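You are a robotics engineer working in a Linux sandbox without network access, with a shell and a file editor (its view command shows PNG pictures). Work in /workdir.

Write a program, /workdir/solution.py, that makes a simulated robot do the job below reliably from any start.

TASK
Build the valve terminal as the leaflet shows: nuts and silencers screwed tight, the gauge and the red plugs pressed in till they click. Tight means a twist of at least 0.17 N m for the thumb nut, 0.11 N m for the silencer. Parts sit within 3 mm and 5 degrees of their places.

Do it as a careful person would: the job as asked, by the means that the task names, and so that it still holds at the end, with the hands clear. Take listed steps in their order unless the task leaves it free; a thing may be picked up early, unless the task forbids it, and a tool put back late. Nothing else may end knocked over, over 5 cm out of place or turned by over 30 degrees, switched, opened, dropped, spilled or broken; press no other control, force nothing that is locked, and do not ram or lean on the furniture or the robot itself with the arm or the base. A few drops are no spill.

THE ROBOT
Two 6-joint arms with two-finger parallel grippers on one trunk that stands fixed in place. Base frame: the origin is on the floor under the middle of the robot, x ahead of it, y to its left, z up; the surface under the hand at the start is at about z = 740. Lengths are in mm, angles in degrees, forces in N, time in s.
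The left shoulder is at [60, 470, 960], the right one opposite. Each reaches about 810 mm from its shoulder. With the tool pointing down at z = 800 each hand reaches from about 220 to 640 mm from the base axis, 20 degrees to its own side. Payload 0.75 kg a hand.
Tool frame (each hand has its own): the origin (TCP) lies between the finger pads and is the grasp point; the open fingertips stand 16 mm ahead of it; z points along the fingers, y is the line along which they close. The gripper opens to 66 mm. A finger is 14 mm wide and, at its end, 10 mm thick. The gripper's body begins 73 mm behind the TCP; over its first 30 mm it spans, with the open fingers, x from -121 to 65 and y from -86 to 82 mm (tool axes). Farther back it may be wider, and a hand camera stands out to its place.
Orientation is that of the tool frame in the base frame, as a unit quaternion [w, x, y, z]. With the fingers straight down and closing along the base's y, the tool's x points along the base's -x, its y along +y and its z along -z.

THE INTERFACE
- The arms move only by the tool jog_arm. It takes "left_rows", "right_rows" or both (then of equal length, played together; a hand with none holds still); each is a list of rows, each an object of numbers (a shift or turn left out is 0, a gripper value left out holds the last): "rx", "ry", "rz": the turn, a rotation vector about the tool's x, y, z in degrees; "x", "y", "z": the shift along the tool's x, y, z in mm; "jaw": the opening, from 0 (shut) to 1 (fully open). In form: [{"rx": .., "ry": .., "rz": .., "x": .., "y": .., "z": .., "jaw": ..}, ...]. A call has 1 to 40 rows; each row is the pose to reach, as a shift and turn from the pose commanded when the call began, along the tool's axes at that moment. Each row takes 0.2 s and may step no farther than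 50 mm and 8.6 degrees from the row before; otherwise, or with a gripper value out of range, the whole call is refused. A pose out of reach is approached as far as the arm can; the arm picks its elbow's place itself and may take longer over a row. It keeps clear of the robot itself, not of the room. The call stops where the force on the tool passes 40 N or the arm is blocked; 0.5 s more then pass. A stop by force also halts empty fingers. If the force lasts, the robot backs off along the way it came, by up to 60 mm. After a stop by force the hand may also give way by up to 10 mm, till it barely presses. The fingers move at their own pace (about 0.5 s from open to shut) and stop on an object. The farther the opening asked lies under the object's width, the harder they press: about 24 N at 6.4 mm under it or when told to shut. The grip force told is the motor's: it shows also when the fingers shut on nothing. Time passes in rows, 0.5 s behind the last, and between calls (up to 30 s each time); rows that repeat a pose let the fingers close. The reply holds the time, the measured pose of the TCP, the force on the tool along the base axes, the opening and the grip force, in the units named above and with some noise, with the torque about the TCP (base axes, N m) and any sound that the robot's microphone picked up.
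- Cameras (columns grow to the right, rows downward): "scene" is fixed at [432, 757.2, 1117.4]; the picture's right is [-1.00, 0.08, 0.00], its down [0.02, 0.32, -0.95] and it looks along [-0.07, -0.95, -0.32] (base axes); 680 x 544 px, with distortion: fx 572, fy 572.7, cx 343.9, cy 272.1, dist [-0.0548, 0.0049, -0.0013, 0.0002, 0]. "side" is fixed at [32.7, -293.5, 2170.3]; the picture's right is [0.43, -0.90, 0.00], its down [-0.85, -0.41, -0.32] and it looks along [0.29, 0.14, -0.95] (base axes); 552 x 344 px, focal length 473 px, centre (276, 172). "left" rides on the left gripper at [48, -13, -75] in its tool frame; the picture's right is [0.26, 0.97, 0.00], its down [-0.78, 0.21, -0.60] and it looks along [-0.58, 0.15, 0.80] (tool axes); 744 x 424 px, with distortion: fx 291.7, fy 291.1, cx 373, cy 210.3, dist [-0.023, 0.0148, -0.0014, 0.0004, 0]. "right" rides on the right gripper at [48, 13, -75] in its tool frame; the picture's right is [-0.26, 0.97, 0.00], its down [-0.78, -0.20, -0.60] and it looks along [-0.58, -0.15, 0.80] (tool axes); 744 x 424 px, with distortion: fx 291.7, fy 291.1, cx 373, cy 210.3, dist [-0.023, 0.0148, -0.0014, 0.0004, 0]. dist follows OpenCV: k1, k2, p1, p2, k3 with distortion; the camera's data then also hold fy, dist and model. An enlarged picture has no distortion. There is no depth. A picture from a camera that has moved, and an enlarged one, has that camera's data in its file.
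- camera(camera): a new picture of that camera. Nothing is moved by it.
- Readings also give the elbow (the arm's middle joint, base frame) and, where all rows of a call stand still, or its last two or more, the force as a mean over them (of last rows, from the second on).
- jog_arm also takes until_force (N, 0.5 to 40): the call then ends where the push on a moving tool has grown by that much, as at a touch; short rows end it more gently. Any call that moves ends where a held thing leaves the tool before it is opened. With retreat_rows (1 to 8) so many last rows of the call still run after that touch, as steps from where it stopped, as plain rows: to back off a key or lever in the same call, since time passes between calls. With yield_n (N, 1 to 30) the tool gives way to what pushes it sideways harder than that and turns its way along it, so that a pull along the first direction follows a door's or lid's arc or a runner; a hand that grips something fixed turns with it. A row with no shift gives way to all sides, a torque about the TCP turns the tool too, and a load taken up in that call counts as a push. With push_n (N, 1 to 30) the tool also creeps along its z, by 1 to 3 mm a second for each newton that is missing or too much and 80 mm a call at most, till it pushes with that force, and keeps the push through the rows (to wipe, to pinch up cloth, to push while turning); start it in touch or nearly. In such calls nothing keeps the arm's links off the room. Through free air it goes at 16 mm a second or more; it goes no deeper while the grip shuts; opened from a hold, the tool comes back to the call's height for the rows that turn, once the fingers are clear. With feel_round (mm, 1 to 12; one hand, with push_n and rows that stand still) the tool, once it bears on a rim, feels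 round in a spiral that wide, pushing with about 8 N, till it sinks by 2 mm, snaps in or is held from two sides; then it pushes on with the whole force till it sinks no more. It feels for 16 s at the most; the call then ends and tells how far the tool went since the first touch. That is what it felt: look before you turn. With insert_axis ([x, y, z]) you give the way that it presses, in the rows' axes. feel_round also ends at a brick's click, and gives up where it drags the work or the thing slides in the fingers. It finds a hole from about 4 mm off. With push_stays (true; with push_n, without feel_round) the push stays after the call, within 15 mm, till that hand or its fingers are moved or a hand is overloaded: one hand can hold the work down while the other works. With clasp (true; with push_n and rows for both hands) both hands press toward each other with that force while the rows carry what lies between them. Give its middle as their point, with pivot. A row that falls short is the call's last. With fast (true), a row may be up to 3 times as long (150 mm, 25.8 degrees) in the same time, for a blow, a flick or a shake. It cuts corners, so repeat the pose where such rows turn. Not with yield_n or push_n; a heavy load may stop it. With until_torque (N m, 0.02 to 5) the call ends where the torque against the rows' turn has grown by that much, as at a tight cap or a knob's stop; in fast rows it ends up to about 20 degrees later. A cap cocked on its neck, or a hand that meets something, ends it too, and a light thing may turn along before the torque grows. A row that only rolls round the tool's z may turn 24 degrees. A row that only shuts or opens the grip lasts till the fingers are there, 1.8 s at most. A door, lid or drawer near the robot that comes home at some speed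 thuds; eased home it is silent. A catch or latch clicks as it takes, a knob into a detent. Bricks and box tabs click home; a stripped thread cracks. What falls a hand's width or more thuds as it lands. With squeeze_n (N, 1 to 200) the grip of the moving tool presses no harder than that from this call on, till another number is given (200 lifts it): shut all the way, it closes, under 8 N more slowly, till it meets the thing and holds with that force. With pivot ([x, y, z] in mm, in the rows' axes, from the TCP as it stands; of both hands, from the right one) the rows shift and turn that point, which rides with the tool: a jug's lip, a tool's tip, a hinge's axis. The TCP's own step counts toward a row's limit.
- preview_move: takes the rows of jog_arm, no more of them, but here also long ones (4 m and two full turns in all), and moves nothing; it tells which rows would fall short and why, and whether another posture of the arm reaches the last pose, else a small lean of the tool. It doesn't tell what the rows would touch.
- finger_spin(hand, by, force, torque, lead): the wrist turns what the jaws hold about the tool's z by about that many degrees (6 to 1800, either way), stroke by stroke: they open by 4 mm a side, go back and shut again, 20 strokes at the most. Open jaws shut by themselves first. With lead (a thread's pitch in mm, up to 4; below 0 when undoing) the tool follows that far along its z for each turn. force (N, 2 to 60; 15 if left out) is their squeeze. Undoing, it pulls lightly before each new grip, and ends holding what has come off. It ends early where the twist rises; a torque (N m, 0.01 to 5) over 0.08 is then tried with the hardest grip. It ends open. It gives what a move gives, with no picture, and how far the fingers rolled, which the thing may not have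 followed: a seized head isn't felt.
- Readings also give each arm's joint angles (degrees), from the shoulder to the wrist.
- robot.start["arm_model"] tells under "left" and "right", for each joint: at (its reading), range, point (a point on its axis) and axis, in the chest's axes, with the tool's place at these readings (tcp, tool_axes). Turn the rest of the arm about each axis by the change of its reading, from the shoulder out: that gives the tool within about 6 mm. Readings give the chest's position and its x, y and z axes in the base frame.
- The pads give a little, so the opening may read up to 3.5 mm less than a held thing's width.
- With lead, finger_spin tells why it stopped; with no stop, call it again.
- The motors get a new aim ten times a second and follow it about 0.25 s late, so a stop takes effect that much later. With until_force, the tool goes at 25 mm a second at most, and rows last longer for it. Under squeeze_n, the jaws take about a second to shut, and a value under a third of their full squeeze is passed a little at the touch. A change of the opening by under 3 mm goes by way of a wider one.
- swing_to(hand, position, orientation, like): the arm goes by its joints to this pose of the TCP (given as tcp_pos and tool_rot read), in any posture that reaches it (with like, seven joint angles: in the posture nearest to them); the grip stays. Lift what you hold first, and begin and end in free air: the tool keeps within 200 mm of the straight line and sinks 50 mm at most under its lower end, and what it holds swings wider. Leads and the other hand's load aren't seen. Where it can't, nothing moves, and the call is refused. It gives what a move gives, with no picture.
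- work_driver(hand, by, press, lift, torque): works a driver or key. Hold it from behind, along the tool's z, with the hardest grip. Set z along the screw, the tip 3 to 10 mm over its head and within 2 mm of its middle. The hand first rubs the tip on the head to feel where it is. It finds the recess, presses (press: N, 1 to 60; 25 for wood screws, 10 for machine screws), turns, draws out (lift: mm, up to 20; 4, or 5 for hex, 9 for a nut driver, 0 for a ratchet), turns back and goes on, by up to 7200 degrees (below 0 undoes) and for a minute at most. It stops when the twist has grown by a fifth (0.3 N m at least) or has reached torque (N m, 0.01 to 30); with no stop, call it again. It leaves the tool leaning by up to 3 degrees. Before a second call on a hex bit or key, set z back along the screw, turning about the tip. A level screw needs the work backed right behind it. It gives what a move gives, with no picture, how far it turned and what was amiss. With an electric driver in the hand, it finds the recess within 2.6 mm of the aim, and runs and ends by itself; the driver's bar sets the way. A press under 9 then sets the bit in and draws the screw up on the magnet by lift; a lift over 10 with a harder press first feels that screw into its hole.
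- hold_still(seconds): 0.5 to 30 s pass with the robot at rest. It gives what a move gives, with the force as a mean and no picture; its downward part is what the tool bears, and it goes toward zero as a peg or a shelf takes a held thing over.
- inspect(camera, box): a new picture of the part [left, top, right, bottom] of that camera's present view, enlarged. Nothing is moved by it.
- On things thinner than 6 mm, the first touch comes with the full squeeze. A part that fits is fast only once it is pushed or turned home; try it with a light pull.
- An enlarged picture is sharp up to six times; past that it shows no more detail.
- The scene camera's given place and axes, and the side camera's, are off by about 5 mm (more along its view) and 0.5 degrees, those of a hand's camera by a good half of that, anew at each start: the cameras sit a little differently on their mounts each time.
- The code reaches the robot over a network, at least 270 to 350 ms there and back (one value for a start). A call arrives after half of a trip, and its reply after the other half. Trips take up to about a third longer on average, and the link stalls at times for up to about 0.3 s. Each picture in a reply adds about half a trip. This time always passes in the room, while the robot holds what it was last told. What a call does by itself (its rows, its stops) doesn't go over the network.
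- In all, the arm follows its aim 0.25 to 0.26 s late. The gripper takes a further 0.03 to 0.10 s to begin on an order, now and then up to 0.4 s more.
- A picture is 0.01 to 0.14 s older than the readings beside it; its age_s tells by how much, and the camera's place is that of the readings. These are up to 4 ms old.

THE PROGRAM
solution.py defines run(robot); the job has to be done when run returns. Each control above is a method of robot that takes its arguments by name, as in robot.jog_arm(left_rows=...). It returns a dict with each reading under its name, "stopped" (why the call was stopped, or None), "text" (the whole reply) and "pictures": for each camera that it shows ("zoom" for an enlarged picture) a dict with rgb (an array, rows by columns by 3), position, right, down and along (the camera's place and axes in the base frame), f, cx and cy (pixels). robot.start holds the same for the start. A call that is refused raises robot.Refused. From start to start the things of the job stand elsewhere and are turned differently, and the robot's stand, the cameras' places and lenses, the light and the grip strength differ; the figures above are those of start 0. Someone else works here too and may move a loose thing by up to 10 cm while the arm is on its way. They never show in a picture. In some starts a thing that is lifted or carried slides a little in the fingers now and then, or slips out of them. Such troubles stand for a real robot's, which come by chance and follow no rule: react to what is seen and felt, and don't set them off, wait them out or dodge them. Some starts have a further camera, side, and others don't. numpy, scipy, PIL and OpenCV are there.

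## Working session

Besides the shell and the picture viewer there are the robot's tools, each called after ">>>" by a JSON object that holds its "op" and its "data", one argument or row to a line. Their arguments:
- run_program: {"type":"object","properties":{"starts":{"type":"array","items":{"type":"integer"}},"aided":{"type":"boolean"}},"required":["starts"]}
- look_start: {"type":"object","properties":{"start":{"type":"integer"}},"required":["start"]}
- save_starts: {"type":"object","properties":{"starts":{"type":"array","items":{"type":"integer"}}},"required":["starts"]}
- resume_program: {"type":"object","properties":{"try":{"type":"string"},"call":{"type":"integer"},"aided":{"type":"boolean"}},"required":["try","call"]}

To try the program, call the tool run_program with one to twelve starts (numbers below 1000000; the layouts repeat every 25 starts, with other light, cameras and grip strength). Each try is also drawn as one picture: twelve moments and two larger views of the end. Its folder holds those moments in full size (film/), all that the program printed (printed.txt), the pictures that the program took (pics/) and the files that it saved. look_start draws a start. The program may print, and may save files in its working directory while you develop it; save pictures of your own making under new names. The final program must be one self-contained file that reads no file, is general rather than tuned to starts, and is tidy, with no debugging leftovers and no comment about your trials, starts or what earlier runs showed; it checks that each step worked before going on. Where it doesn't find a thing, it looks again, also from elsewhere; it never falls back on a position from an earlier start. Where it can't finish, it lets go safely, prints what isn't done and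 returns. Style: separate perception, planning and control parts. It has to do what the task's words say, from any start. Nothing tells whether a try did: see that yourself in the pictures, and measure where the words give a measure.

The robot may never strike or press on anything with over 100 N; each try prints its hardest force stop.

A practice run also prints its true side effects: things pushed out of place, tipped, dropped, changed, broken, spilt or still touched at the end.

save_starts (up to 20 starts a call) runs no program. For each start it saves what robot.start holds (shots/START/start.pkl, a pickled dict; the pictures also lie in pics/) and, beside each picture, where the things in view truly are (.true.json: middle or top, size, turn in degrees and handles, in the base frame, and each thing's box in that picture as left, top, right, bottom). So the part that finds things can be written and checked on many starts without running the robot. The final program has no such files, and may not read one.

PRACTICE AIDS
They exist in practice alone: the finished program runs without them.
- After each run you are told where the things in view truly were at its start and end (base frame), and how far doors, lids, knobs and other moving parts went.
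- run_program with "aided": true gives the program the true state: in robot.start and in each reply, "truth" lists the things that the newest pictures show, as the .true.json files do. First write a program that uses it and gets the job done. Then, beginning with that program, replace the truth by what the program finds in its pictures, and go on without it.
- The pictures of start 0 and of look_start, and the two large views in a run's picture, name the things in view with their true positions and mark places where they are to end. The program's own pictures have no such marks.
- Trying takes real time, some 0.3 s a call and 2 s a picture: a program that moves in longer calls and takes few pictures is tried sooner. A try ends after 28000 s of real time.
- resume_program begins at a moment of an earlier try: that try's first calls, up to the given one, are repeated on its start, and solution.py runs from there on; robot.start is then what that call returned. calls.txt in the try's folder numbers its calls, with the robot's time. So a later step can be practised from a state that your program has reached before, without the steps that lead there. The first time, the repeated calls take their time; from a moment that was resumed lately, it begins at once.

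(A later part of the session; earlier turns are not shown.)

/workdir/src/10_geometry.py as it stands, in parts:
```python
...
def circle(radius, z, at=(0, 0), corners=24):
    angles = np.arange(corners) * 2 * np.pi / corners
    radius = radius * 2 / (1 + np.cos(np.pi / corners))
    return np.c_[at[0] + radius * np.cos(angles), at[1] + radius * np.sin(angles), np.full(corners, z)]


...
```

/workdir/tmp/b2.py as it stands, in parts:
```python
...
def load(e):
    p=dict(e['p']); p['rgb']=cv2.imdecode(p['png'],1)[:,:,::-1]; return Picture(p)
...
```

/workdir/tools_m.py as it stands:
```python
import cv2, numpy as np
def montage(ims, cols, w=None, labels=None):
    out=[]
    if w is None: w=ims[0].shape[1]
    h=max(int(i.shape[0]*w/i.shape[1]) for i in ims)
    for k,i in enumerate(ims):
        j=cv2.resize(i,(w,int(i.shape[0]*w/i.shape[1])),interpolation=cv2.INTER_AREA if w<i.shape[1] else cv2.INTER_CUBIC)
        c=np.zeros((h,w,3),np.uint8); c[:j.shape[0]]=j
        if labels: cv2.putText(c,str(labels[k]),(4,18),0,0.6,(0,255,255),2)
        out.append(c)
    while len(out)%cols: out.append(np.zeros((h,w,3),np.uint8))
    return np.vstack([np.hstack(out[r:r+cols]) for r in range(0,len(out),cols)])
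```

```bash
cd /workdir && cat src/42_calibration.py src/60_arm.py
```

```text
# ======================================================================================
# Perception: where the hands and their cameras truly are
# ======================================================================================

HANDS = ("left", "right")


def read_pose(reply, hand):
    w, x, y, z = reply[hand + "_tool_rot"]
    return pose(reply[hand + "_tcp_pos"], Rotation.from_quat([x, y, z, w]).as_matrix())


class Calibration:
    """Each joint's offset, each camera's shift on its mount and the manifold's pose, from sightings of the manifold."""

    ARM_DOUBT = (1.5, 1.5, 2.0, 4.0, 4.0, 4.0, 2.5, 2.5, 2.5, 0.3, 0.3, 0.3)
    MANIFOLD_DOUBT = (100.0, 100.0, 1.0, 0.1, 0.1, 20.0)
    MISFIT = spread(0.3, 0.3, 0.3, 0.12, 0.12, 0.1)

    def __init__(self, start):
        self.linkages = {hand: Linkage(hand, start) for hand in HANDS}
        self.nominal_mounts = {hand: inverse(read_pose(start, hand)) @ Picture(start["pictures"][hand]).frame
                               for hand in HANDS}
        self.prior = spread(*(2 * self.ARM_DOUBT + self.MANIFOLD_DOUBT))
        self.covariance = self.prior
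        self.values = np.zeros(30)
        self.first_fix = None
        self.sightings = []

    def offsets(self, hand):
        return self.values[12 * HANDS.index(hand):][:6]

    def mount(self, hand):
        return self.nominal_mounts[hand] @ twist_pose(self.values[12 * HANDS.index(hand) + 6:][:6])

    def tool(self, hand, joints):
        return self.linkages[hand].forward(joints + self.offsets(hand))

    def camera(self, hand, joints):
        return self.tool(hand, joints) @ self.mount(hand)

    def joints_of_picture(self, hand, picture, near):
        return self.linkages[hand].backward(picture.frame @ inverse(self.nominal_mounts[hand]), near)

    @property
    def manifold(self):
        return self.first_fix @ twist_pose(self.values[24:])

    def _predict(self, hand, joints):
        """The manifold's pose in the camera's frame, and how each value moves it in its own frame."""
        seen = inverse(self.camera(hand, joints)) @ self.manifold
        jacobian = np.zeros((6, 30))
        first = 12 * HANDS.index(hand)
        twists = self.linkages[hand].twists(joints + self.offsets(hand))
        jacobian[:, first:first + 6] = -adjoint(inverse(self.manifold)) @ twists
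        jacobian[:, first + 6:first + 12] = -adjoint(inverse(seen))
        jacobian[:, 24:] = np.eye(6)
        return seen, jacobian

    def expect(self, hand, joints):
        """The manifold's pose in the camera's frame, with its covariance."""
        seen, jacobian = self._predict(hand, joints)
        return seen, jacobian @ self.covariance @ jacobian.T + 4 * self.MISFIT

    def learn(self, hand, joints, fit):
        if self.first_fix is None:
            placed = self.camera(hand, joints) @ fit.frame
            self.first_fix = pose([*placed[:2, 3], TABLE_TOP + MANIFOLD_HEIGHT], about("z", heading(placed[:, 0])))
        weight = np.linalg.inv(np.linalg.inv(fit.information + 1e-6 * np.eye(6)) + self.MISFIT)
        self.sightings.append((hand, joints, fit.frame, weight))
        for _ in range(4):
            information = np.linalg.inv(self.prior)
            pull = -information @ self.values
            for hand, joints, frame, weight in self.sightings:
                seen, jacobian = self._predict(hand, joints)
                miss = pose_twist(inverse(seen) @ frame)
                if len(self.sightings) > 8:
                    weight = weight / (1 + miss @ weight @ miss / 30)
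                information += jacobian.T @ weight @ jacobian
                pull += jacobian.T @ weight @ miss
            self.covariance = np.linalg.inv(information)
            step = self.covariance @ pull
            self.values = self.values + step
            if np.abs(step).max() < 0.2:
                break


def onto_level(picture, camera, pixels, height):
    """Where the rays through the pixels meet the level plane at that height."""
    rays = picture.rays(np.asarray(pixels, float)) @ camera[:3, :3].T
    return camera[:3, 3] + rays * ((height - camera[2, 3]) / np.minimum(rays[..., 2:], -1e-3))


def find_port_grid(picture, camera):
    """The manifold's pose in the camera's frame, from the two rows of blue ports; None when they don't show."""
    rgb = picture.rgb.astype(np.float32) + 8
    blue = (rgb[..., 2] > 1.45 * rgb[..., 0]) & (rgb[..., 2] > 1.12 * rgb[..., 1]) & (rgb[..., 2] > 60)
    _, _, stats, _ = cv2.connectedComponentsWithStats(blue.astype(np.uint8))
    stats = stats[1:][(stats[1:, 4] > 15) & (stats[1:, 4] < 2500)]
    pixels = stats[:, :2] + (stats[:, 2:4] - 1) / 2
    spots = onto_level(picture, camera, pixels, TABLE_TOP + MANIFOLD_HEIGHT + PORT_TOP) @ [1, 1j, 0]
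    ports = np.array([[x, y, PORT_TOP - 0.5] for x in PORTS for y in STATIONS])
    gaskets = np.array([[[x, y + 6, 0] for x in (-12, 4, 20) for y in STATIONS]])
    grid = ports @ [1, 1j, 0]
    lens = np.array([[picture.f, 0, picture.centre[0]], [0, picture.f, picture.centre[1]], [0, 0, 1]])
    best, darkest = None, np.inf
    for a, b in itertools.permutations(spots, 2):
        scale = (b - a) / (grid[4] - grid[0])
        misses = np.abs((a + scale * (grid - grid[0]))[:, None] - spots)
        met = misses.min(1) < 6
        if not 0.7 < abs(scale) < 1.4 or met.sum() < 9:
            continue
        guess = inverse(camera) @ pose([0, 0, TABLE_TOP + MANIFOLD_HEIGHT], about("z", np.degrees(np.angle(scale))))
        guess[:3, 3] = apply(inverse(camera), [a.real, a.imag, TABLE_TOP + MANIFOLD_HEIGHT]) - guess[:3, :3] @ ports[0]
        vector, shift = cv2.solvePnPRefineLM(ports[met], pixels[misses.argmin(1)[met]], lens, None,
                                             cv2.Rodrigues(guess[:3, :3])[0], guess[:3, 3:].copy())
        frame = pose(shift[:, 0], cv2.Rodrigues(vector)[0])
        brightness = np.mean(picture.colours_at(picture.project(apply(frame, gaskets)), 1)[..., 0])
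        beside = np.mean(picture.colours_at(picture.project(apply(frame, gaskets + [0, 8, 0])), 0.5)[..., 0])
        if brightness / beside < min(darkest, 0.9):
            best, darkest = frame, brightness / beside
    return best


# ======================================================================================
# Control: one arm, whose joints rest short of their aim by their friction
# ======================================================================================

class Blocked(Exception):
    """A move was stopped short."""


def quaternion(rotation):
    x, y, z, w = Rotation.from_matrix(rotation).as_quat()
    return [float(w), float(x), float(y), float(z)]


class Arm:
    """`aim` is what the joints were last told, `joints` what they read, and `tool` is where the hand truly is."""

    RUN_UP = np.array([0.4, 0.7, 0.8, 0.8, 0.8, 0.8])

    def __init__(self, robot, hand, calibration):
        self.robot, self.hand, self.calibration = robot, hand, calibration
        self.linkage = calibration.linkages[hand]
        self._read(robot.start)
        self.aim = self.joints
        self.way = np.ones(6)
        self.lag_rising = np.array([-0.15, 0.0, -0.45, -0.25, -0.25, -0.25])
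        self.lag_falling = np.array([0.15, 2.3, 0.85, 0.25, 0.25, 0.25])

    def _read(self, reply):
        self.reply = reply
        coarse = np.delete(reply[self.hand + "_joint angles"], 2)
        fine = self.linkage.backward(read_pose(reply, self.hand), coarse)
        self.joints = coarse if fine is None or np.abs(fine - coarse).max() > 1 else fine
        self.opening = reply[self.hand + "_gripper_width"]

    @property
    def tool(self):
        return self.calibration.tool(self.hand, self.joints)

    def joints_for(self, tool):
        joints = self.linkage.backward(tool)
        if joints is None:
            raise Blocked("out of reach")
        return joints - self.calibration.offsets(self.hand)

    def _lag(self, way):
        return np.where(way > 0, self.lag_rising, self.lag_falling)

    def play(self, aims, jaw=None, **options):
        """Sends joint aims as rows, with more rows between those that lie far apart."""
        steps, last = [], self.aim
        for aim in aims:
            change = pose_twist(inverse(self.linkage.forward(last)) @ self.linkage.forward(aim))
            count = int(max(np.linalg.norm(change[:3]) / 42, np.linalg.norm(change[3:]) / 7.5,
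                            np.abs(aim - last).max() / 8)) + 1
            steps += list(np.linspace(last, aim, count + 1)[1:])
            last = aim
        for first in range(0, len(steps), 40):
            back = inverse(self.linkage.forward(self.aim))
            rows = [dict(zip(("x", "y", "z", "rx", "ry", "rz"), pose_twist(back @ self.linkage.forward(aim)).tolist()))
                    for aim in steps[first:first + 40]]
            if jaw is not None:
                rows[0]["jaw"] = float(np.clip(jaw / FULL_OPENING, 0, 1))
            self._read(self.robot.jog_arm(**{self.hand + "_rows": rows}, **options))
            self.aim = steps[first:first + 40][-1]
            if self.reply["stopped"]:
                self.aim = self.joints
                raise Blocked(self.reply["stopped"])

    def swing(self, joints):
        """Goes to these joint angles by the robot's own means, which also makes the aim known for sure."""
        tool = self.linkage.forward(joints)
        self._read(self.robot.swing_to(hand=self.hand, position=tool[:3, 3].tolist(),
                                       orientation=quaternion(tool[:3, :3]), like=np.insert(joints, 2, 0).tolist()))
        self.aim = joints

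    def follow(self, path, jaw=None, rest=1):
        """Follows joint angles, each joint's aim leading it by its lag."""
        aims, turning_point = [], self.joints
        for joints in path:
            self.way = np.where((joints - turning_point) * self.way < -0.15, -self.way, self.way)
            turning_point = np.where((joints - turning_point) * self.way > 0, joints, turning_point)
            aims.append(joints - self._lag(self.way))
        self.play(aims + aims[-1:] * rest, jaw)

    def line(self, tool, step=8.0):
        """Joint angles along the straight way to a pose."""
        begin = self.tool
        change = pose_twist(inverse(begin) @ tool)
        count = int(max(np.linalg.norm(change[:3]) / step, np.linalg.norm(change[3:]) / 5)) + 1
        return [self.joints_for(begin @ twist_pose(change * share)) for share in np.linspace(0, 1, count + 1)[1:]]

    def jacobian(self, tip):
        """How one degree of each joint shifts the tip (a point in the tool's frame) and turns the tool."""
        twists = self.linkage.twists(self.joints + self.calibration.offsets(self.hand))
        return adjoint(pose(-apply(self.tool, tip))) @ twists

    def _learn_lag(self, way):
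        self.way, lag = way, self.joints - self.aim
        self.lag_rising = np.where(way > 0, lag, self.lag_rising)
        self.lag_falling = np.where(way < 0, lag, self.lag_falling)

    def arrive(self, tool, tip):
        """Comes to the pose with a short run-up that leaves all joints ready to go on downward.

        Waist and forearm are left ready for opposite sides, so that `steer` can go either way."""
        goal = self.joints_for(tool)
        way = np.where(self.joints_for(moved(tool, -10 * Z)) - goal < -0.05, -1.0, 1.0)
        shifts = self.jacobian(tip)[:3]
        way[:3] = -way[3] * np.sign(shifts[:, 0] @ shifts[:, 3]), 1, 1
        self.swing(goal - way * self.RUN_UP - self._lag(-way))
        self.swing(goal - self._lag(way))
        self._learn_lag(way)
        note("arrive", apply(self.tool, tip) - apply(tool, tip), self.joints - goal, self.joints - self.aim)

    def step_toward(self, tool, tip, lever):
        """The step toward a near pose in which no joint turns back. An error of yaw counts as at `lever` mm."""
        now = self.tool
        wanted = np.r_[apply(tool, tip) - apply(now, tip), turn_vector(tool[:3, :3] @ now[:3, :3].T)]
        weights = np.array([1, 1, 0.4, 0.5, 0.5, np.radians(max(lever, 15))])
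        return nnls(weights[:, None] * self.jacobian(tip) * self.way, weights * wanted)[0] * self.way

    def steer(self, tool, tip, lever=0.0):
        self.swing(self.aim + self.step_toward(tool, tip, lever))
        note("steer", apply(self.tool, tip) - apply(tool, tip), turn_vector(self.tool[:3, :3] @ tool[:3, :3].T))

    def grip(self, opening, **options):
        self.play([self.aim] * 2, opening, **options)

    def picture(self):
        """A new picture, and the joint angles at which it was taken."""
        picture = Picture(self.robot.camera(camera=self.hand)["pictures"][self.hand])
        joints = self.calibration.joints_of_picture(self.hand, picture, self.joints)
        if joints is not None and np.abs(joints - self.joints).max() < 1:
            self.joints = joints
        return picture

    def close_up(self, picture, points):
        """An enlarged picture of points given in the camera's frame."""
        pixels = picture.project(points)
        size = picture.size * np.clip(np.max(np.ptp(pixels, axis=0) / picture.size), 1 / 6, 1)
        corner = np.clip((pixels.min(0) + pixels.max(0) - size) / 2, 0, picture.size - size)
        box = np.r_[corner, corner + size].round().astype(int).tolist()
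        return Picture(self.robot.inspect(camera=self.hand, box=box)["pictures"]["zoom"])
```

```bash
cd /workdir && cat exp/dev.py exp/x0.py exp/x2.py exp/x3.py exp/x4.py mk mont py tmp/show.py; ls runs runs/016_start0; cat runs/016_start0/notes.txt | head -120
```

```text
# ---- development only ----
import pickle, time, traceback
np.set_printoptions(precision=2, suppress=True, linewidth=200)
NOTES = []
CLOCK = [0, 0.0]
def note(*a):
    import io
    s = io.StringIO(); print('[%d %.0f]' % tuple(CLOCK), *[round(x, 2) if isinstance(x, float) else x for x in a], file=s); NOTES.append(s.getvalue())
def pack(reply):
    r = dict(reply)
    if r.get('pictures'):
        r['pictures'] = {k: {**{a: b for a, b in p.items() if a != 'rgb'}, 'png': cv2.imencode('.png', np.ascontiguousarray(p['rgb'][:, :, ::-1]))[1]} for k, p in r['pictures'].items()}
    return r
def unpack(reply):
    r = dict(reply)
    if r.get('pictures'):
        r['pictures'] = {k: {**p, 'rgb': cv2.imdecode(p['png'], 1)[:, :, ::-1]} for k, p in r['pictures'].items()}
    return r
class EndOfLog(BaseException): pass
class Recorder:
    """Logs calls; the first `upto` calls are answered from an old log."""
    def __init__(s, robot, old=None, upto=0):
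        s.robot, s.old, s.upto = robot, old, upto
        s.start = unpack(old[0][2]) if old else robot.start
        s.Refused = robot.Refused if robot else ValueError
        s.log = [('start', {}, pack(s.start))]
    def __getattr__(s, name):
        def call(**kw):
            n = len(s.log); CLOCK[0] = n
            if n <= s.upto:
                if n >= len(s.old): raise EndOfLog()
                if s.old[n][0] != name: note('REPLAY DIFFERS', n, name, s.old[n][0]); raise EndOfLog()
                s.log.append(s.old[n]); r = s.old[n][2]
                if isinstance(r, str): raise s.Refused(r)
                r = unpack(r)
            else:
                if s.robot is None: raise EndOfLog()
                try: r = getattr(s.robot, name)(**kw)
                except s.Refused as e:
                    s.log.append((name, kw, str(e))); note('REFUSED', name, e); raise
                s.log.append((name, kw, pack(r)))
            if 'time' in r: CLOCK[1] = r['time']
            extra = [l for l in r.get('text', '').split('\n') if l and not l.startswith(('time', 'left_', 'right_', 'chest', 'left joints allow', 'right joints allow', 'truth'))]
            if extra and name not in ('camera', 'inspect'): note('TEXT', name, ' | '.join(extra)[:400])
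            return r
        return call
REPLAY = None
def dev_run(robot, job):
    old, upto = (pickle.load(open('/workdir/runs/%s/log.pkl' % REPLAY[0], 'rb')), REPLAY[1]) if REPLAY else (None, 0)
    rec = Recorder(robot, old, upto)
    try: job(rec)
    except EndOfLog: pass
    except Exception: note(traceback.format_exc()); print(traceback.format_exc()[-600:])
    finally:
        if robot is not None:
            pickle.dump(rec.log, open('log.pkl', 'wb')); open('notes.txt', 'w').write(''.join(NOTES))
    return rec
DOWN = np.diag([-1., 1, -1])
def hand_pose(p, yaw=0, tilt=0): return pose(p, about('z', yaw) @ about('y', -tilt) @ DOWN)
def view_pose(C, hand, target, dist, yaw, tilt, v=100):
    T = hand_pose([0, 0, 0], yaw, tilt); cam = T @ C.mount(hand)
    ray = cam[:3, :3] @ unit(np.array([0, (v - 210) / 291, 1]))
    return moved(T, np.array(target) - dist * ray - cam[:3, 3])
def transit(A, T, jaw=None):
    q = A.joints_for(T); n = int(np.abs(q - A.joints).max() / 7) + 2
    s = np.linspace(0, 1, n + 1)[1:]
    A.follow([A.joints + (q - A.joints) * x for x in s], jaw, rest=2)
def fingers_body(A): return Body(Shape(finger_solids(A.opening)), inverse(A.calibration.mount(A.hand)))
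def look_manifold(A, P=None, more=[], placed=[], extra=[]):
    C = A.calibration; P = P or A.picture(); cam = C.camera(A.hand, A.joints)
    if not any(s[0] == A.hand for s in C.sightings):
        guess = find_port_grid(P, cam); prior, slack = spread(4, 4, 8, 5, 8, 2), 5
        if guess is None: note('no grid'); return None
    else:
        guess, prior = C.expect(A.hand, A.joints); slack = 2 * np.sqrt(prior[0, 0] + prior[1, 1])
    others = [fingers_body(A), Body(TABLE, guess @ pose([0, 0, -36]))] + [Body(s, guess @ f) for s, f in placed] + extra
    F = fit_shape([P] + more, MANIFOLD, guess, prior, others, cam[2, :3], slack)
    note('manifold', A.hand, F.support, F.samples, pose_twist(inverse(guess) @ F.frame))
    if F.support < 0.6: return None
    C.learn(A.hand, A.joints, F)
    return C.camera(A.hand, A.joints) @ F.frame
def park(A): transit(A, hand_pose([330, 420 if A.hand == 'left' else -420, 1030]))
def setup(robot, hands=('right', 'left')):
    C = Calibration(robot.start); arms = {h: Arm(robot, h, C) for h in HANDS}
    for h in HANDS:
        A = arms[h]; A.swing(A.joints_for(hand_pose([330, 420 if h == 'left' else -420, 1030])))
    for h in hands:
        A = arms[h]; sg = 1 if h == 'right' else -1
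        for dist, yaw, tilt, v in ((300, 20, 0, 90), (240, 70, 10, 110), (230, -30, -10, 90), (230, 45, 30, 110), (200, 110, 0, 130)):
            M = C.manifold[:3, 3] + [-30, 0, 0] if C.first_fix is not None else [360, -90, 780]
            for extra in range(0, 40, 5):
                T = view_pose(C, h, M, dist, yaw * sg, tilt, v)
                to = heading(np.array(M) - A.linkage.shoulder)
                T = pose(M) @ turned(about('z', to) @ [0, -extra, 0]) @ pose(-np.array(M)) @ T
                q = A.linkage.backward(T)
                if q is not None and q[2] > 35 and q[4] > 15: break
            transit(A, T, 66); look_manifold(A)
        park(A)
    note('cal', C.values.reshape(5, 6), np.sqrt(np.diag(C.covariance)).reshape(5, 6), pose_twist(C.manifold))
    return C, arms
def draw(pic, bodies, others=[], up=np.array([0, -0.6, -0.8]), scale=1):
    im = cv2.resize(pic.rgb[:, :, ::-1], None, fx=scale, fy=scale, interpolation=cv2.INTER_CUBIC).copy()
    for i, b in enumerate(bodies):
        s = sample_edges(pic, b, bodies[:i] + bodies[i + 1:] + others, up, 3, 1)
        for p, c in zip(s.pixels, s.contrast):
            q = np.round((p + .5) * scale - .5).astype(int); im[q[1], q[0]] = (0, 255, 255) if np.linalg.norm(c) > 10 else (255, 0, 255)
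    return im
def save(tag, pic, bodies, others=[]): cv2.imwrite('v%03d_%s.png' % (CLOCK[0], tag), draw(pic, bodies, others))
def look_part(A, name, frame):
    C = A.calibration; S = SHAPES[name]; P = A.picture(); cam = C.camera(A.hand, A.joints); g = inverse(cam) @ frame
    Zm = A.close_up(P, apply(g, S.middle + (S.corners - S.middle) * (1 + 12 / S.radius)))
    others = [fingers_body(A), Body(TABLE, inverse(cam) @ pose([0, 0, TABLE_TOP]))]
    F = fit_shape([Zm], S, g, spread(5, 5, 1.5, .4, .4, 3), others, cam[2, :3], 10)
    note('part', name, F.support, F.samples, pose_twist(inverse(g) @ F.frame)); save('part', Zm, [Body(S, F.frame)], others)
    return cam @ F.frame
def look_held(A, name, held, manifold=False, placed=[]):
    C = A.calibration; S = SHAPES[name]; P = A.picture(); cam = C.camera(A.hand, A.joints); g = inverse(C.mount(A.hand)) @ held
    Zm = A.close_up(P, apply(g, S.middle + (S.corners - S.middle) * (1 + 15 / S.radius)))
    others = [fingers_body(A), Body(TABLE, inverse(cam) @ pose([0, 0, TABLE_TOP]))]
    Ad = adjoint(inverse(held)); L = None
    if manifold:
        L = look_manifold(A, P, [Zm], placed, [Body(S, g)]); cam = C.camera(A.hand, A.joints); g = inverse(C.mount(A.hand)) @ held
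    M = Body(MANIFOLD, inverse(cam) @ (C.manifold if L is None else L))
    F = fit_shape([Zm, P], S, g, Ad @ spread(1.5, .7, .5, .7, 1.5, 1.5) @ Ad.T, others + [M], cam[2, :3], 3)
    new = C.mount(A.hand) @ F.frame
    note('held', name, F.support, F.samples, pose_twist(inverse(g) @ F.frame), 'in tool', new[:3, 3], new[:3, 2], 'sd', np.sqrt(np.diag(np.linalg.inv(F.information + np.linalg.inv(Ad @ spread(1.5, .7, .5, .7, 1.5, 1.5) @ Ad.T)))))
    save('held', Zm, [Body(S, F.frame), M], others)
    return new, L
def rise(A):
    if A.tool[2, 3] < 885: A.follow(A.line(moved(A.tool, (890 - A.tool[2, 3]) * Z), 15))
def pick(A, name, frame, z, yaw, width, tilt=0, dx=0, dy=0):
    def grasp(fr): return hand_pose(apply(fr, [dx, dy, z]), yaw if np.isscalar(yaw) else heading(fr[:, 0]) + yaw[0], tilt)
    rise(A); T = grasp(frame); transit(A, moved(T @ pose([0, 0, -50]), 70 * Z), 66); A.follow(A.line(T @ pose([0, 0, -60])))
    frame = look_part(A, name, frame); T = grasp(frame)
    A.follow(A.line(moved(T, 45 * Z)), min(66, width + 24)); A.arrive(moved(T, 30 * Z), [0, 0, 0])
    for h in (18, 8, 3, 0): A.steer(moved(T, h * Z), [0, 0, 0], 30)
    pass; note('at grasp', A.tool[:3, 3] - T[:3, 3])
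    A.grip(0); held = inverse(A.tool) @ frame
    note('gripped', A.opening, A.reply[A.hand + '_finger_force'], held[:3, 3])
    A.follow(A.line(moved(A.tool, 50 * Z), 6)); note('lifted', A.opening)
    return held
def state(A, tag, held, goal):
    note(tag, pose_twist(inverse(goal) @ A.tool @ held), 'F', A.reply[A.hand + '_force'], A.reply[A.hand + '_wrist_torque'], 'w', A.opening, 'lag', A.joints - A.aim)
def hover(A, name, held, seat, height, placed=[], off=(0, 0, 0)):
    C = A.calibration
    T = moved(C.manifold @ seat @ inverse(held), (height + 8) * Z)
    rise(A); transit(A, moved(T, (890 - T[2, 3]) * Z)); A.follow(A.line(T))
    held, L = look_held(A, name, held, True, placed)
    if L is None: L = C.manifold
    return held, L @ seat
def builtin(A, rows=3, **kw):
    A._read(A.robot.jog_arm(**{A.hand + '_rows': [{}] * rows}, **kw))
def leave(A, opening):
    A._read(A.robot.jog_arm(**{A.hand + '_rows': [{'jaw': opening / 66}] * 5 + [{'z': -8. * k} for k in range(1, 9)]}))
    A.swing(A.joints_for(moved(A.tool, 15 * Z)))
STIFF = np.array([1.5, 4.6, 4.0, 0.25, 0.65, 0.25])
def push_aims(A, force):
    J = A.linkage.twists(A.joints + A.calibration.offsets(A.hand)); p = A.tool[:3, 3]
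    down = -(J[:3] + np.radians(np.cross(J[3:].T, p)).T)[2] * 180 / np.pi / 1000
    return down * force / STIFF
def lower(A, T, force, step=2.5):
    path = A.line(T, step); aims = [q - A._lag(A.way) for q in path]
    extra = push_aims(A, force)
    A.play(aims + [aims[-1] + extra * s for s in (.33, .66, 1, 1)])
def relax(A): A.play([A.joints - (A.lag_rising + A.lag_falling) / 2] * 2)
def roll(A, by, step=22, jaw=None, extra=0, rest=1, **kw):
    n = int(np.ceil(abs(by) / step)); rows = [{'rz': by * (k + 1) / n} for k in range(n)]; rows += rows[-1:] * rest
    A._read(A.robot.jog_arm(**{A.hand + '_rows': rows}, **kw)); A.aim = A.aim + np.r_[0, 0, 0, 0, 0, by * A.linkage.sense[5]]
    if A.reply['stopped']: A.aim = A.joints
def job(robot):
    C, arms = setup(robot)
    A = arms['right']
    for name, at, z, w, seat, height in (('silencer', (462, -319), 24, 20, (12, -140, -7.6), 10),
                                         ('gauge', (464, -177), 30, 36, (-27, -180, -8), 10), ('thumb nut', (491, -255), 19, 24, (-10, -90, 40), 16), ('red plug', (290, -478), 28, 12, (-47, 0, 1.2), 11)):
        held = pick(A, name, pose([*at, 740]), z, 10, w)
        held, _ = look_held(A, name, held)
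        held, goal = hover(A, name, held, pose(seat), height)
        builtin(A, push_n=12, feel_round=3); state(A, 'felt', held, goal)
        held, _ = look_held(A, name, held, True); state(A, 'seen', held, goal)
        if name in ('red plug', 'gauge'):
            pass
        else:
            for k in range(2):
                A._read(robot.finger_spin(hand='right', by=1080, lead=1.0, torque=0.25)); state(A, 'spun', held, goal)
        look_held(A, name, held, True)
        leave(A, w + 16)
def run(robot): dev_run(robot, job)
REPLAY = ('010_start0', 42)
def job(robot):
    C, arms = setup(robot)
    A = arms['right']
    name, at, z, w, seat, height = ('silencer', (462, -319), 24, 20, (12, -140, -7.6), 10)
    held = pick(A, name, pose([*at, 740]), z, 10, w)
    held, _ = look_held(A, name, held)
    held, goal = hover(A, name, held, pose(seat), height)
    T = goal @ inverse(held)
    for off in ((2.5, 0), (-2, 0), (0, 2), (0, -2), (1.5, 1.5), (0, 0)):
        To = moved(T, [*off, 0])
        A.follow(A.line(moved(To, 14 * Z), 3)); A.arrive(moved(To, 9.5 * Z), held[:3, 3], 0.7, 3); state(A, 'hover', held, goal)
        lower(A, moved(To, 3 * Z), 2); state(A, 'lowered', held, goal)
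    for k in range(9):
        roll(A, 150 if k == 0 else 300); state(A, 'rolled', held, goal)
        relax(A); A.grip(w + 8); state(A, 'opened', held, goal)
        roll(A, -300); A.grip(0); state(A, 'gripped', held, goal)
        A.play([A.joints - np.r_[0, A.lag_rising[1], 0.2, 0, 0, 0] + push_aims(A, 1.5)] * 2)
        if abs(A.reply['right_wrist_torque'][2]) > 0.3: break
    relax(A); look_held(A, name, held, True)
    leave(A, w + 16)
def run(robot): dev_run(robot, job)
REPLAY = ('010_start0', 24)
def pecks(A, held, goal, offs, top, force):
    T = goal @ inverse(held); tip = held[:3, 3]
    for off in offs:
        To = moved(T, [*off, 0])
        A.arrive(moved(To, (top + 9) * Z), tip)
        for h in (6, 3.5, 2): A.steer(moved(To, (top + h) * Z), tip, 20)
        state(A, 'hover', held, goal)
        A.steer(moved(To, (top - 3.5) * Z), tip, 20); state(A, 'enter', held, goal)
        if (A.tool @ held)[2, 3] - goal[2, 3] < top - 1.7:
            A.swing(A.aim + A.step_toward(To, tip, 20) + push_aims(A, force)); state(A, 'lowered', held, goal)
        if off is not offs[-1]: A.follow(A.line(moved(A.tool, 14 * Z), 3))
def release(A, w):
    relax(A); A.grip(w); A.follow(A.line(moved(A.tool, 50 * Z), 4))
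def job(robot):
    C, arms = setup(robot)
    A = arms['left']; placed = []
    for name, at, yaw, st, tilt, offs in (('blue valve', (353, 120), -93, 56, 12, ((0, 0), (1, 0), (0, 1), (-1, 0), (0, -1), (1.6, 0), (0, 1.6), (-1.6, 0), (0, -1.6), (0, 0))), ('orange valve', (286, 188), 116, 0, 20, ((0, 0), (0, .01), (0, .02), (0, .03)))):
        held = pick(A, name, pose([*at, 740], about('z', yaw)), 30, [-90], 54, tilt)
        held, _ = look_held(A, name, held)
        held, goal = hover(A, name, held, pose([0, st, 0]), 10, placed)
        pecks(A, held, goal, offs, 7.5, 3)
        held, _ = look_held(A, name, held, True, placed); state(A, 'seen', held, goal)
        release(A, 62); placed.append((SHAPES[name], pose([0, st, 0])))
def run(robot): dev_run(robot, job)
#!/bin/bash
# mk exp/x1.py ... : builds a development solution.py
cd /workdir; cat src/[1-6]*.py exp/dev.py "$@" > solution.py; python3 -m py_compile solution.py
#!/bin/bash
# mont cols width files...
cd /workdir; ./py - "$@" <<'EOP'
import sys,cv2,os
from tools_m import montage
f=sys.argv[3:]
cv2.imwrite('tmp/a.png',montage([cv2.imread(x) for x in f],int(sys.argv[1]),int(sys.argv[2]),[os.path.basename(x)[:-4] for x in f]))
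EOP
#!/bin/bash
cd /workdir; PYTHONPATH=$PYTHONPATH:/workdir exec python3 "$@"
import sys,pickle,numpy as np
L=pickle.load(open(f'runs/{sys.argv[1]}/log.pkl','rb')); h=sys.argv[4] if len(sys.argv)>4 else 'right'
for n in range(int(sys.argv[2]),min(len(L),int(sys.argv[3])+1)):
    name,kw,r=L[n]
    if isinstance(r,str): print(n,name,r); continue
    if name in('camera','inspect'): continue
    rows=kw.get(h+'_rows',[])
    print(n,name,len(rows),{k:round(v,1) for k,v in (rows[-1] if rows else {}).items()},{k:v for k,v in kw.items() if 'rows' not in k and name!='swing_to'},'\n    ',r['time'],r[h+'_tcp_pos'],'F',r[h+'_force'],r[h+'_wrist_torque'],'w',r[h+'_gripper_width'],r[h+'_joint angles'],[k for k in r if not k.startswith(('left','right','chest','time','text','stopped','pictures','truth'))])
runs:
002_start1
004_start0
005_start0
006_start0
007_start0
007_start3
007_start7
008_start0
008_start3
009_start0
010_start0
011_start0
012_start0
013_start0
014_start0
015_start0
016_start0

runs/016_start0:
calls.txt
film
film.png
log.pkl
notes.txt
pics
printed.txt
solution.py
v029_part.png
v040_held.png
v045_held.png
v116_held.png
v124_part.png
v135_held.png
v140_held.png
v169_held.png
[4 8] manifold right 0.99 1023 [ 0.33 -0.07  2.32  0.29 -1.2  -0.3 ]
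[6 12] manifold right 0.98 1017 [-1.51 -2.66  0.46  0.19  0.15 -0.11]
[8 18] manifold right 0.99 917 [ 2.06 -0.44  0.06  0.05  0.2   0.08]
[10 24] manifold right 0.83 1071 [-0.17 -0.93 -0.32  0.14  0.26  0.05]
[12 29] manifold right 0.99 938 [-0.16 -0.17  0.15 -0.01 -0.12 -0.01]
[15 41] manifold left 0.98 950 [ -0.83   1.82  11.89   1.46 -10.88   1.82]
[17 45] manifold left 1.0 960 [2.1  1.85 0.06 0.02 0.06 0.06]
[19 51] manifold left 0.99 1018 [ 0.98  0.78 -0.35  0.31  0.11  0.02]
[21 57] manifold left 0.85 1026 [ 0.02 -1.2   0.55 -0.11  0.07 -0.01]
[23 62] manifold left 1.0 984 [ 0.01  0.05 -0.05 -0.05  0.19 -0.02]
[24 69] cal [[ 3.17  0.59 -0.23 -6.17 -3.62 -0.97]
 [-1.79  0.27  3.27 -0.08  0.02  0.05]
 [ 0.52  0.17 -0.28 -0.92  0.29 -0.05]
 [-3.45 -0.39  1.41  0.1   0.    0.06]
 [ 2.34 -4.76  0.22 -0.02  0.02  0.63]] [[0.14 0.23 0.25 0.12 0.18 0.51]
 [0.6  0.67 1.07 0.14 0.21 0.25]
 [0.15 0.31 0.33 0.09 0.19 0.45]
 [0.62 0.66 0.99 0.14 0.21 0.25]
 [1.27 0.92 0.86 0.09 0.08 0.34]] [372.98 -87.75 776.22  -0.02   0.02  -0.63]
[29 86] part blue valve 0.7 888 [ 0.6   3.93 -0.15  0.06  0.07 -1.07]
[32 91] arrive [-1.05  1.37 -2.2 ] [-0.01  0.17  0.21 -0.03 -0.02 -0.  ] [ 0.14  0.17 -0.24 -0.28  0.23  0.25]
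[33 92] steer [-1.93  2.84 -2.28] [0.52 0.62 0.07]
[34 93] steer [ 0.49 -0.46  0.09] [-0.34  0.01  0.15]
[35 94] steer [ 1.01 -1.8   1.82] [-0.83 -0.16 -0.2 ]
[36 95] steer [-0.02 -0.39  0.08] [-0.59  0.07 -0.04]
[36 95] at grasp [-0.02 -0.39  0.08]
[37 97] gripped 53.5 24.2 [ 7.26  0.8  26.79]
[38 100] lifted 53.5
[40 100] held blue valve 0.76 1268 [-0.8  -0.98  0.45 -0.23 -0.39 -0.79] in tool [ 6.19  0.   26.56] [-0.21 -0.   -0.98] sd [0.15 0.24 0.11 0.38 0.31 0.35]
[45 111] manifold left 0.86 976 [ 0.27 -0.43  0.09 -0.04  0.34 -0.05]
[45 111] held blue valve 0.79 1151 [-0.14 -0.17 -0.41 -0.11 -0.    0.01] in tool [ 6.12 -0.14 27.  ] [-0.21 -0.   -0.98] sd [0.13 0.17 0.11 0.28 0.28 0.32]
[47 116] arrive [-1.21  1.68 -3.37] [ 0.    0.12  0.4   0.02 -0.12  0.09] [ 0.14  0.29  0.16 -0.27  0.12  0.34]
[48 117] steer [-0.61  1.13 -3.59] [ 0.19  0.25 -0.01]
[49 118] steer [-0.4   0.77 -1.36] [ 0.1   0.17 -0.01]
[50 119] steer [ 0.94 -1.83  0.43] [-0.55 -0.14 -0.08]
[50 119] hover [ 0.94 -1.83  9.93 -0.55 -0.15 -0.08] F [4.8, -5.4, 4.2] [0.33, 0.17, -0.09] w 53.5 lag [ 0.13  0.7   0.07 -0.22 -0.05  0.26]
[51 120] steer [ 0.18 -0.28  2.49] [-0.52  0.19 -0.15]
[51 120] enter [ 0.16 -0.28  6.49 -0.52  0.19 -0.16] F [-0.8, 0.0, 3.0] [0.01, -0.1, 0.06] w 53.5 lag [ 0.02  0.33  0.36  0.14 -0.22 -0.08]
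[53 122] arrive [ 0.57  0.16 -0.56] [-0.08  0.17 -0.23  0.06  0.15 -0.21] [ 0.06  0.46 -0.07 -0.21  0.27  0.13]
[54 124] steer [0.13 0.33 0.18] [-0.04 -0.01 -0.1 ]
[55 125] steer [-0.25  0.5  -0.65] [ 0.04  0.08 -0.14]
[56 126] steer [-0.52  0.93 -1.61] [ 0.21  0.24 -0.17]
[56 126] hover [ 0.44  0.92  7.89  0.2   0.24 -0.17] F [-5.9, 8.6, 4.7] [0.19, 0.0, -0.02] w 53.5 lag [ 0.09  0.57  0.08 -0.41  0.43  0.02]
[57 127] steer [-0.61 -0.32  0.78] [-0.14  0.28  0.03]
[57 127] enter [ 0.38 -0.32  4.78 -0.14  0.28  0.03] F [-6.4, 8.1, 3.7] [0.25, 0.15, -0.17] w 53.5 lag [ 0.09  0.53  0.01 -0.23  0.58  0.04]
[58 128] lowered [ 0.31 -0.7  -0.36 -0.31  0.13 -0.05] F [8.1, -10.8, 9.8] [0.5, 0.03, -0.05] w 53.5 lag [ 0.17  0.08 -0.02  0.13  0.13  0.09]
[61 132] arrive [-0.96 -0.26 -1.18] [ 0.08 -0.05  0.34  0.06 -0.35  0.05] [ 0.14  0.42  0.26 -0.15 -0.08  0.18]
[62 133] steer [-0.06  0.81  1.07] [0.02 0.1  0.11]
[63 134] steer [-0.82  2.09 -3.05] [ 0.37  0.42 -0.05]
[64 135] steer [ 0.44 -0.35 -1.45] [-0.14  0.12  0.05]
[64 135] hover [ 0.41  0.64  8.06 -0.14  0.12  0.05] F [-3.8, 4.4, 2.8] [0.32, 0.16, -0.09] w 53.5 lag [ 0.09  0.66  0.15 -0.35  0.47  0.49]
[65 136] steer [ 0.77 -1.18  2.27] [-0.38  0.05  0.02]
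[65 136] enter [ 0.75 -0.18  6.27 -0.38  0.04  0.02] F [-1.6, 1.9, 3.8] [0.32, 0.19, -0.07] w 53.5 lag [ 0.08  0.55 -0.06 -0.3   0.49  0.55]
[68 141] arrive [ 1.03 -0.04  0.46] [-0.01  0.17 -0.44 -0.22  0.32  0.37] [ 0.13  0.59 -0.18 -0.37  0.24  0.55]
[69 142] steer [-0.52  0.84 -0.94] [ 0.02  0.06 -0.39]
[70 143] steer [-0.56  1.21 -0.47] [ 0.12  0.13 -0.5 ]
[71 144] steer [-0.61  0.9  -0.36] [ 0.11  0.14 -0.35]
[71 144] hover [-1.64  0.86  9.13  0.11  0.15 -0.35] F [-6.3, 8.5, 3.6] [0.28, 0.13, -0.17] w 53.5 lag [ 0.13  0.56  0.13 -0.46  0.68  0.07]
[72 145] steer [ 1.   -1.57  2.58] [-0.7   0.21 -0.06]
[72 145] enter [ 0.   -1.58  6.58 -0.7   0.2  -0.07] F [3.5, -3.7, 4.9] [0.34, 0.21, -0.12] w 53.5 lag [-0.05  0.43 -0.03  0.1   0.57 -0.14]
[75 150] arrive [-0.72  0.49 -1.91] [-0.01  0.25 -0.13  0.11  0.21 -0.42] [ 0.12  0.83 -0.31 -0.27  0.44  0.13]
[76 151] steer [-0.69  0.79  0.05] [ 0.12  0.29 -0.26]
[77 152] steer [ 0.4  -0.62  1.01] [-0.32 -0.07 -0.04]
[78 153] steer [0.27 0.11 0.22] [-0.31 -0.06 -0.01]
[78 153] hover [ 0.26 -0.91  9.72 -0.31 -0.06 -0.01] F [4.7, -5.1, 3.9] [0.22, 0.27, -0.04] w 53.5 lag [ 0.09  0.45  0.22 -0.19  0.06  0.19]
[79 154] steer [ 0.49 -0.04  1.85] [-0.41 -0.11  0.02]
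[79 154] enter [ 0.49 -1.04  5.85 -0.4  -0.12  0.02] F [-7.3, 9.4, 4.5] [-0.07, -0.16, 0.01] w 53.5 lag [ 0.08  0.13  0.49 -0.25 -0.15  0.22]
[82 158] arrive [-0.48  1.35 -4.83] [-0.02  0.2   0.55  0.   -0.55  0.02] [ 0.1   1.04  0.24 -0.26 -0.11  0.15]
[83 159] steer [-1.2   1.18 -1.83] [-0.03  0.51  0.09]
[84 160] steer [-0.48  1.02  0.7 ] [-0.1   0.43  0.1 ]
[85 162] steer [ 0.97 -1.03  2.51] [-0.65 -0.01 -0.37]
[85 162] hover [ 2.55 -1.02 12.01 -0.65 -0.02 -0.37] F [-4.8, 5.9, 2.3] [0.33, 0.16, -0.07] w 53.5 lag [ 0.09  0.75  0.2  -0.3   0.52  0.34]
[86 163] steer [ 1.22 -2.68  5.25] [-1.15 -0.14 -0.34]
[86 163] enter [ 2.83 -2.66  9.26 -1.15 -0.16 -0.34] F [3.3, -4.0, 4.3] [0.31, 0.19, -0.1] w 53.5 lag [ 0.1   0.15  0.46 -0.11 -0.13  0.16]
[89 167] arrive [-0.71 -0.4   0.97] [ 0.06 -0.02 -0.15  0.03  0.24 -0.01] [ 0.16  1.01  0.08 -0.23  0.13  0.14]
[90 168] steer [ 0.64 -0.1   3.12] [-0.13 -0.09 -0.18]
[91 169] steer [ 0.81 -1.45  3.57] [-0.62 -0.22 -0.07]
[92 170] steer [-0.24  0.08 -1.53] [-0.14  0.12  0.09]
[92 170] hover [-0.29  1.66  7.97 -0.14  0.12  0.09] F [-6.5, 7.2, 1.6] [-0.28, -0.09, 0.07] w 53.5 lag [ 0.13  0.45  0.24 -0.15 -0.16 -0.  ]
[93 171] steer [ 0.05 -0.03  3.67] [-0.14  0.12  0.1 ]
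[93 171] enter [ 0.01  1.56  7.67 -0.14  0.12  0.1 ] F [1.1, -1.0, 8.0] [0.34, 0.24, -0.12] w 53.5 lag [ 0.11  0.13  0.12 -0.15  0.24  0.18]
[96 176] arrive [ 0.22 -0.06 -0.39] [ 0.05  0.02  0.02 -0.2  -0.11  0.17] [ 0.22  1.04  0.11 -0.43  0.03  0.31]
[97 177] steer [1.12 0.07 2.39] [-0.22 -0.01 -0.11]
[98 178] steer [ 0.32 -0.24  3.86] [-0.31  0.09 -0.06]
[99 179] steer [-0.27  0.42 -2.09] [-0.15  0.28  0.01]
[99 179] hover [-1.9   0.38  7.4  -0.16  0.28  0.01] F [-10.1, 13.9, 2.7] [-0.13, -0.29, 0.07] w 53.5 lag [ 0.09  0.51  0.35 -0.34 -0.03  0.19]
[100 180] steer [0.41 0.09 2.51] [-0.29  0.44  0.  ]
[100 180] enter [-1.21  0.06  6.51 -0.29  0.44  0.  ] F [-4.2, 6.8, 3.4] [0.32, 0.13, -0.07] w 53.5 lag [-0.04  0.38  0.11 -0.12  0.4   0.14]
[103 184] arrive [ 0.71 -0.3   1.8 ] [-0.1   0.09 -0.53  0.15  0.51 -0.25] [ 0.11  1.13 -0.42 -0.28  0.53  0.06]
[104 185] steer [ 0.26 -0.71  2.19] [-0.37  0.15 -0.15]
[105 186] steer [0.09 0.22 1.31] [-0.38  0.19  0.11]
[106 188] steer [-0.03  0.22  1.61] [-0.38  0.19  0.09]
[106 188] hover [-0.05 -1.4  11.1  -0.39  0.19  0.09] F [2.1, -2.8, 4.8] [0.38, 0.22, -0.11] w 53.4 lag [ 0.07  0.43 -0.02 -0.16  0.39  0.27]
[107 189] steer [ 0.11 -0.07  2.16] [-0.46  0.28  0.03]
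[107 189] enter [ 0.11 -1.68  6.16 -0.46  0.27  0.03] F [3.0, -3.4, 9.8] [0.52, 0.35, -0.15] w 53.4 lag [ 0.03  0.19  0.03 -0.04  0.47  0.33]
[110 193] arrive [-1.02  0.19 -2.53] [ 0.08  0.27 -0.05 -0.05  0.04  0.33] [ 0.2   1.39 -0.47 -0.33  0.57  0.39]
[111 194] steer [-1.06 -0.77 -2.91] [-0.38  0.01 -0.19]
[112 195] steer [-1.02 -0.73 -0.49] [-0.37  0.17 -0.18]
[113 196] steer [-1.01 -0.78  1.04] [-0.46  0.09 -0.27]
[113 196] hover [-1.03 -0.81 10.53 -0.46  0.08 -0.27] F [-0.2, -2.9, -0.5] [0.04, -0.06, -0.04] w 53.4 lag [ 0.43  1.25  0.28  0.17 -0.38 -0.16]
[114 197] steer [-0.81 -0.88  6.43] [-0.46  0.09 -0.26]
[114 197] enter [-0.83 -0.91 10.43 -0.46  0.08 -0.26] F [-4.5, 1.9, 2.5] [0.06, 0.29, -0.12] w 53.4 lag [ 0.53  0.65  0.19  0.17  0.13 -0.16]
[116 197] manifold left 0.85 933 [-0.14 -0.27 -0.06 -0.09  0.15 -0.01]
[116 197] held blue valve 0.32 1150 [-0.06  1.11 -0.02  1.5   0.19 -0.69] in tool [ 7.2  -0.19 26.79] [-0.24  0.   -0.97] sd [0.17 0.34 0.27 0.73 0.39 0.65]
[116 197] seen [-0.52  0.82 10.5   0.9   0.24 -1.12] F [-4.5, 1.9, 2.5] [0.06, 0.29, -0.12] w 53.4 lag [ 0.45  0.45  0.55  0.3  -0.08 -0.42]
[124 216] part orange valve 0.74 760 [-3.2  -4.88  0.64  0.18 -0.16 -1.58]
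[127 222] arrive [ 1.02 -2.82  7.81] [-0.1  -1.48  0.34  0.19 -0.53 -0.01] [-0.25 -0.09 -0.13  0.44  0.04 -0.26]
[128 223] steer [-1.17  1.51 -0.36] [ 0.3   0.07 -0.16]
[129 224] steer [-0.94  0.98 -1.02] [ 0.28 -0.03 -0.29]
[130 225] steer [ 0.07 -1.26  0.6 ] [-0.53 -0.39 -0.15]
[131 226] steer [ 0.26 -1.02 -0.43] [-0.32 -0.49 -0.05]
[131 226] at grasp [ 0.26 -1.02 -0.43]
[132 228] gripped 53.2 23.8 [10.61 -0.34 26.35]
[133 231] lifted 53.2
[135 231] held orange valve 0.86 1250 [ 0.55  0.24 -0.11 -0.05 -0.59 -0.37] in tool [10.87  0.22 26.37] [-0.35 -0.02 -0.94] sd [0.12 0.16 0.1  0.26 0.23 0.34]
[140 243] manifold left 0.8 827 [-0.06  0.13  0.35  0.04 -0.01  0.07]
[140 243] held orange valve 0.84 1122 [ 0.1   0.41 -0.1   0.44 -0.12 -0.02] in tool [11.29  0.32 26.32] [-0.36 -0.02 -0.93] sd [0.13 0.16 0.1  0.29 0.28 0.4 ]
[142 248] arrive [-0.86  2.68 -6.94] [-0.07  0.71 -0.24 -0.02  0.47 -0.23] [ 0.12  0.63 -0.37 -0.34  0.51  0.16]
[143 249] steer [-0.64  1.17 -4.34] [-0.2   0.98 -0.51]
[144 250] steer [-0.46  0.12 -2.28] [-0.54  1.   -0.52]
```

View /workdir/start0/pics/000_scene.png

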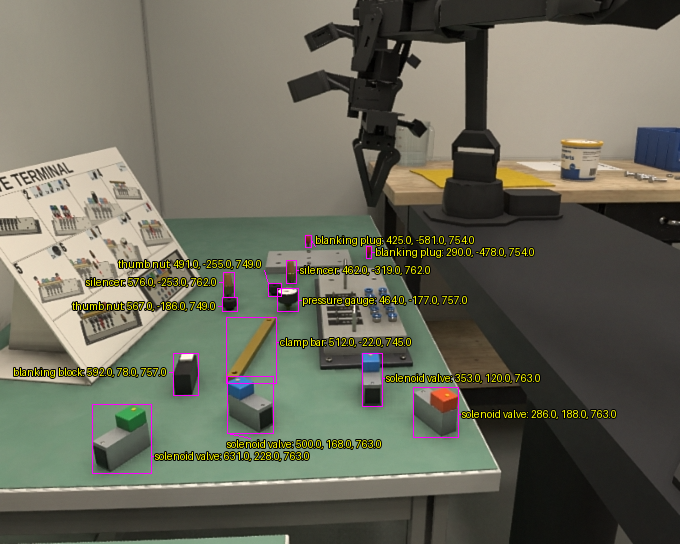

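```bash
cd /workdir && cat > tmp/lay.py <<'EOF'
import json,glob,numpy as np,cv2,pickle
from tools_m import montage
ims=[]
LAY={}
for n in range(25):
    th={}
    for f in glob.glob(f'shots/{n}/pics/*.true.json'):
        for t in json.load(open(f))['things']:
            th[(t['name'],tuple(np.round(t['centre'])))]=t
    LAY[n]=list(th.values())
    s=0.36
    im=np.full((int(800*s),int(1400*s),3),255,np.uint8)
    P=lambda x,y:(int((700-y)*s),int((950-x)*s))
    for sy in (470,-470):
        for r,c in ((600,(200,200,200)),(690,(220,200,160))): cv2.circle(im,P(60,sy),int(r*s),c,1)
    for t in th.values():
        x,y,z=t['centre']; a=np.radians(t.get('yaw',0)); sx,sy_,sz=t['size']
        R=np.array([[np.cos(a),-np.sin(a)],[np.sin(a),np.cos(a)]])
        pts=np.array([[sx,sy_],[sx,-sy_],[-sx,-sy_],[-sx,sy_]])/2@R.T+[x,y]
        col={'solenoid valve':(200,100,0),'blanking block':(0,0,0),'clamp bar':(0,160,200),'thumb nut':(60,60,60),'silencer':(0,100,150),'blanking plug':(0,0,255),'pressure gauge':(0,160,0)}.get(t['name'],(150,0,150))
        cv2.polylines(im,[np.array([P(*p) for p in pts])],True,col,1 if t.get('tilt',0)<20 else 3)
    ims.append(im)
    if n<2: print(n,[(t['name'],t['centre'],t['size'],t.get('yaw')) for t in th.values()])
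pickle.dump(LAY,open('tmp/lay.pkl','wb'))
cv2.imwrite('tmp/a.png',montage(ims,4,504,[str(i) for i in range(25)]))
EOF
./py tmp/lay.py
```

```text
0 [('solenoid valve', [500.0, 168.0, 763.0], [22.0, 54.0, 46.0], -135.0), ('solenoid valve', [631.0, 228.0, 763.0], [22.0, 54.0, 46.0], 145.0), ('blanking block', [592.0, 78.0, 757.0], [22.0, 54.0, 34.0], -179.0), ('solenoid valve', [353.0, 120.0, 763.0], [22.0, 54.0, 46.0], 177.0), ('solenoid valve', [286.0, 188.0, 763.0], [22.0, 54.0, 46.0], 26.0), ('clamp bar', [512.0, -22.0, 745.0], [204.0, 16.0, 10.0], -102.0), ('thumb nut', [567.0, -186.0, 749.0], [25.0, 25.0, 19.0], -127.0), ('silencer', [462.0, -319.0, 762.0], [20.0, 20.0, 45.0], -109.0), ('blanking plug', [425.0, -581.0, 754.0], [12.0, 12.0, 27.0], -32.0), ('thumb nut', [491.0, -255.0, 749.0], [25.0, 25.0, 19.0], -67.0), ('silencer', [576.0, -253.0, 762.0], [20.0, 20.0, 45.0], -167.0), ('blanking plug', [290.0, -478.0, 754.0], [12.0, 12.0, 27.0], -148.0), ('pressure gauge', [464.0, -177.0, 757.0], [36.0, 36.0, 35.0], 143.0)]
1 [('solenoid valve', [406.0, 170.0, 763.0], [22.0, 54.0, 46.0], 66.0), ('solenoid valve', [516.0, 7.0, 763.0], [22.0, 54.0, 46.0], -60.0), ('blanking block', [625.0, -11.0, 757.0], [22.0, 54.0, 34.0], 170.0), ('solenoid valve', [593.0, 165.0, 763.0], [22.0, 54.0, 46.0], -57.0), ('solenoid valve', [559.0, -96.0, 763.0], [22.0, 54.0, 46.0], -161.0), ('clamp bar', [669.0, 211.0, 745.0], [204.0, 16.0, 10.0], 78.0), ('thumb nut', [302.0, -99.0, 749.0], [25.0, 25.0, 19.0], -121.0), ('silencer', [506.0, -249.0, 762.0], [20.0, 20.0, 45.0], 16.0), ('blanking plug', [503.0, -71.0, 754.0], [12.0, 12.0, 27.0], 71.0), ('thumb nut', [348.0, -342.0, 749.0], [25.0, 25.0, 19.0], -75.0), ('silencer', [371.0, -435.0, 762.0], [20.0, 20.0, 45.0], 120.0), ('blanking plug',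 [524.0, -295.0, 754.0], [12.0, 12.0, 27.0], 133.0), ('pressure gauge', [550.0, -463.0, 757.0], [36.0, 36.0, 35.0], 124.0), ('light sensor', [604.0, 502.0, 770.0], [20.0, 29.0, 43.0], -90.0), ('reflector', [659.0, 502.0, 773.0], [30.0, 11.0, 49.0], -90.0), ('side guide', [687.0, 576.0, 749.0], [280.0, 16.0, 18.0], 0.0)]
```

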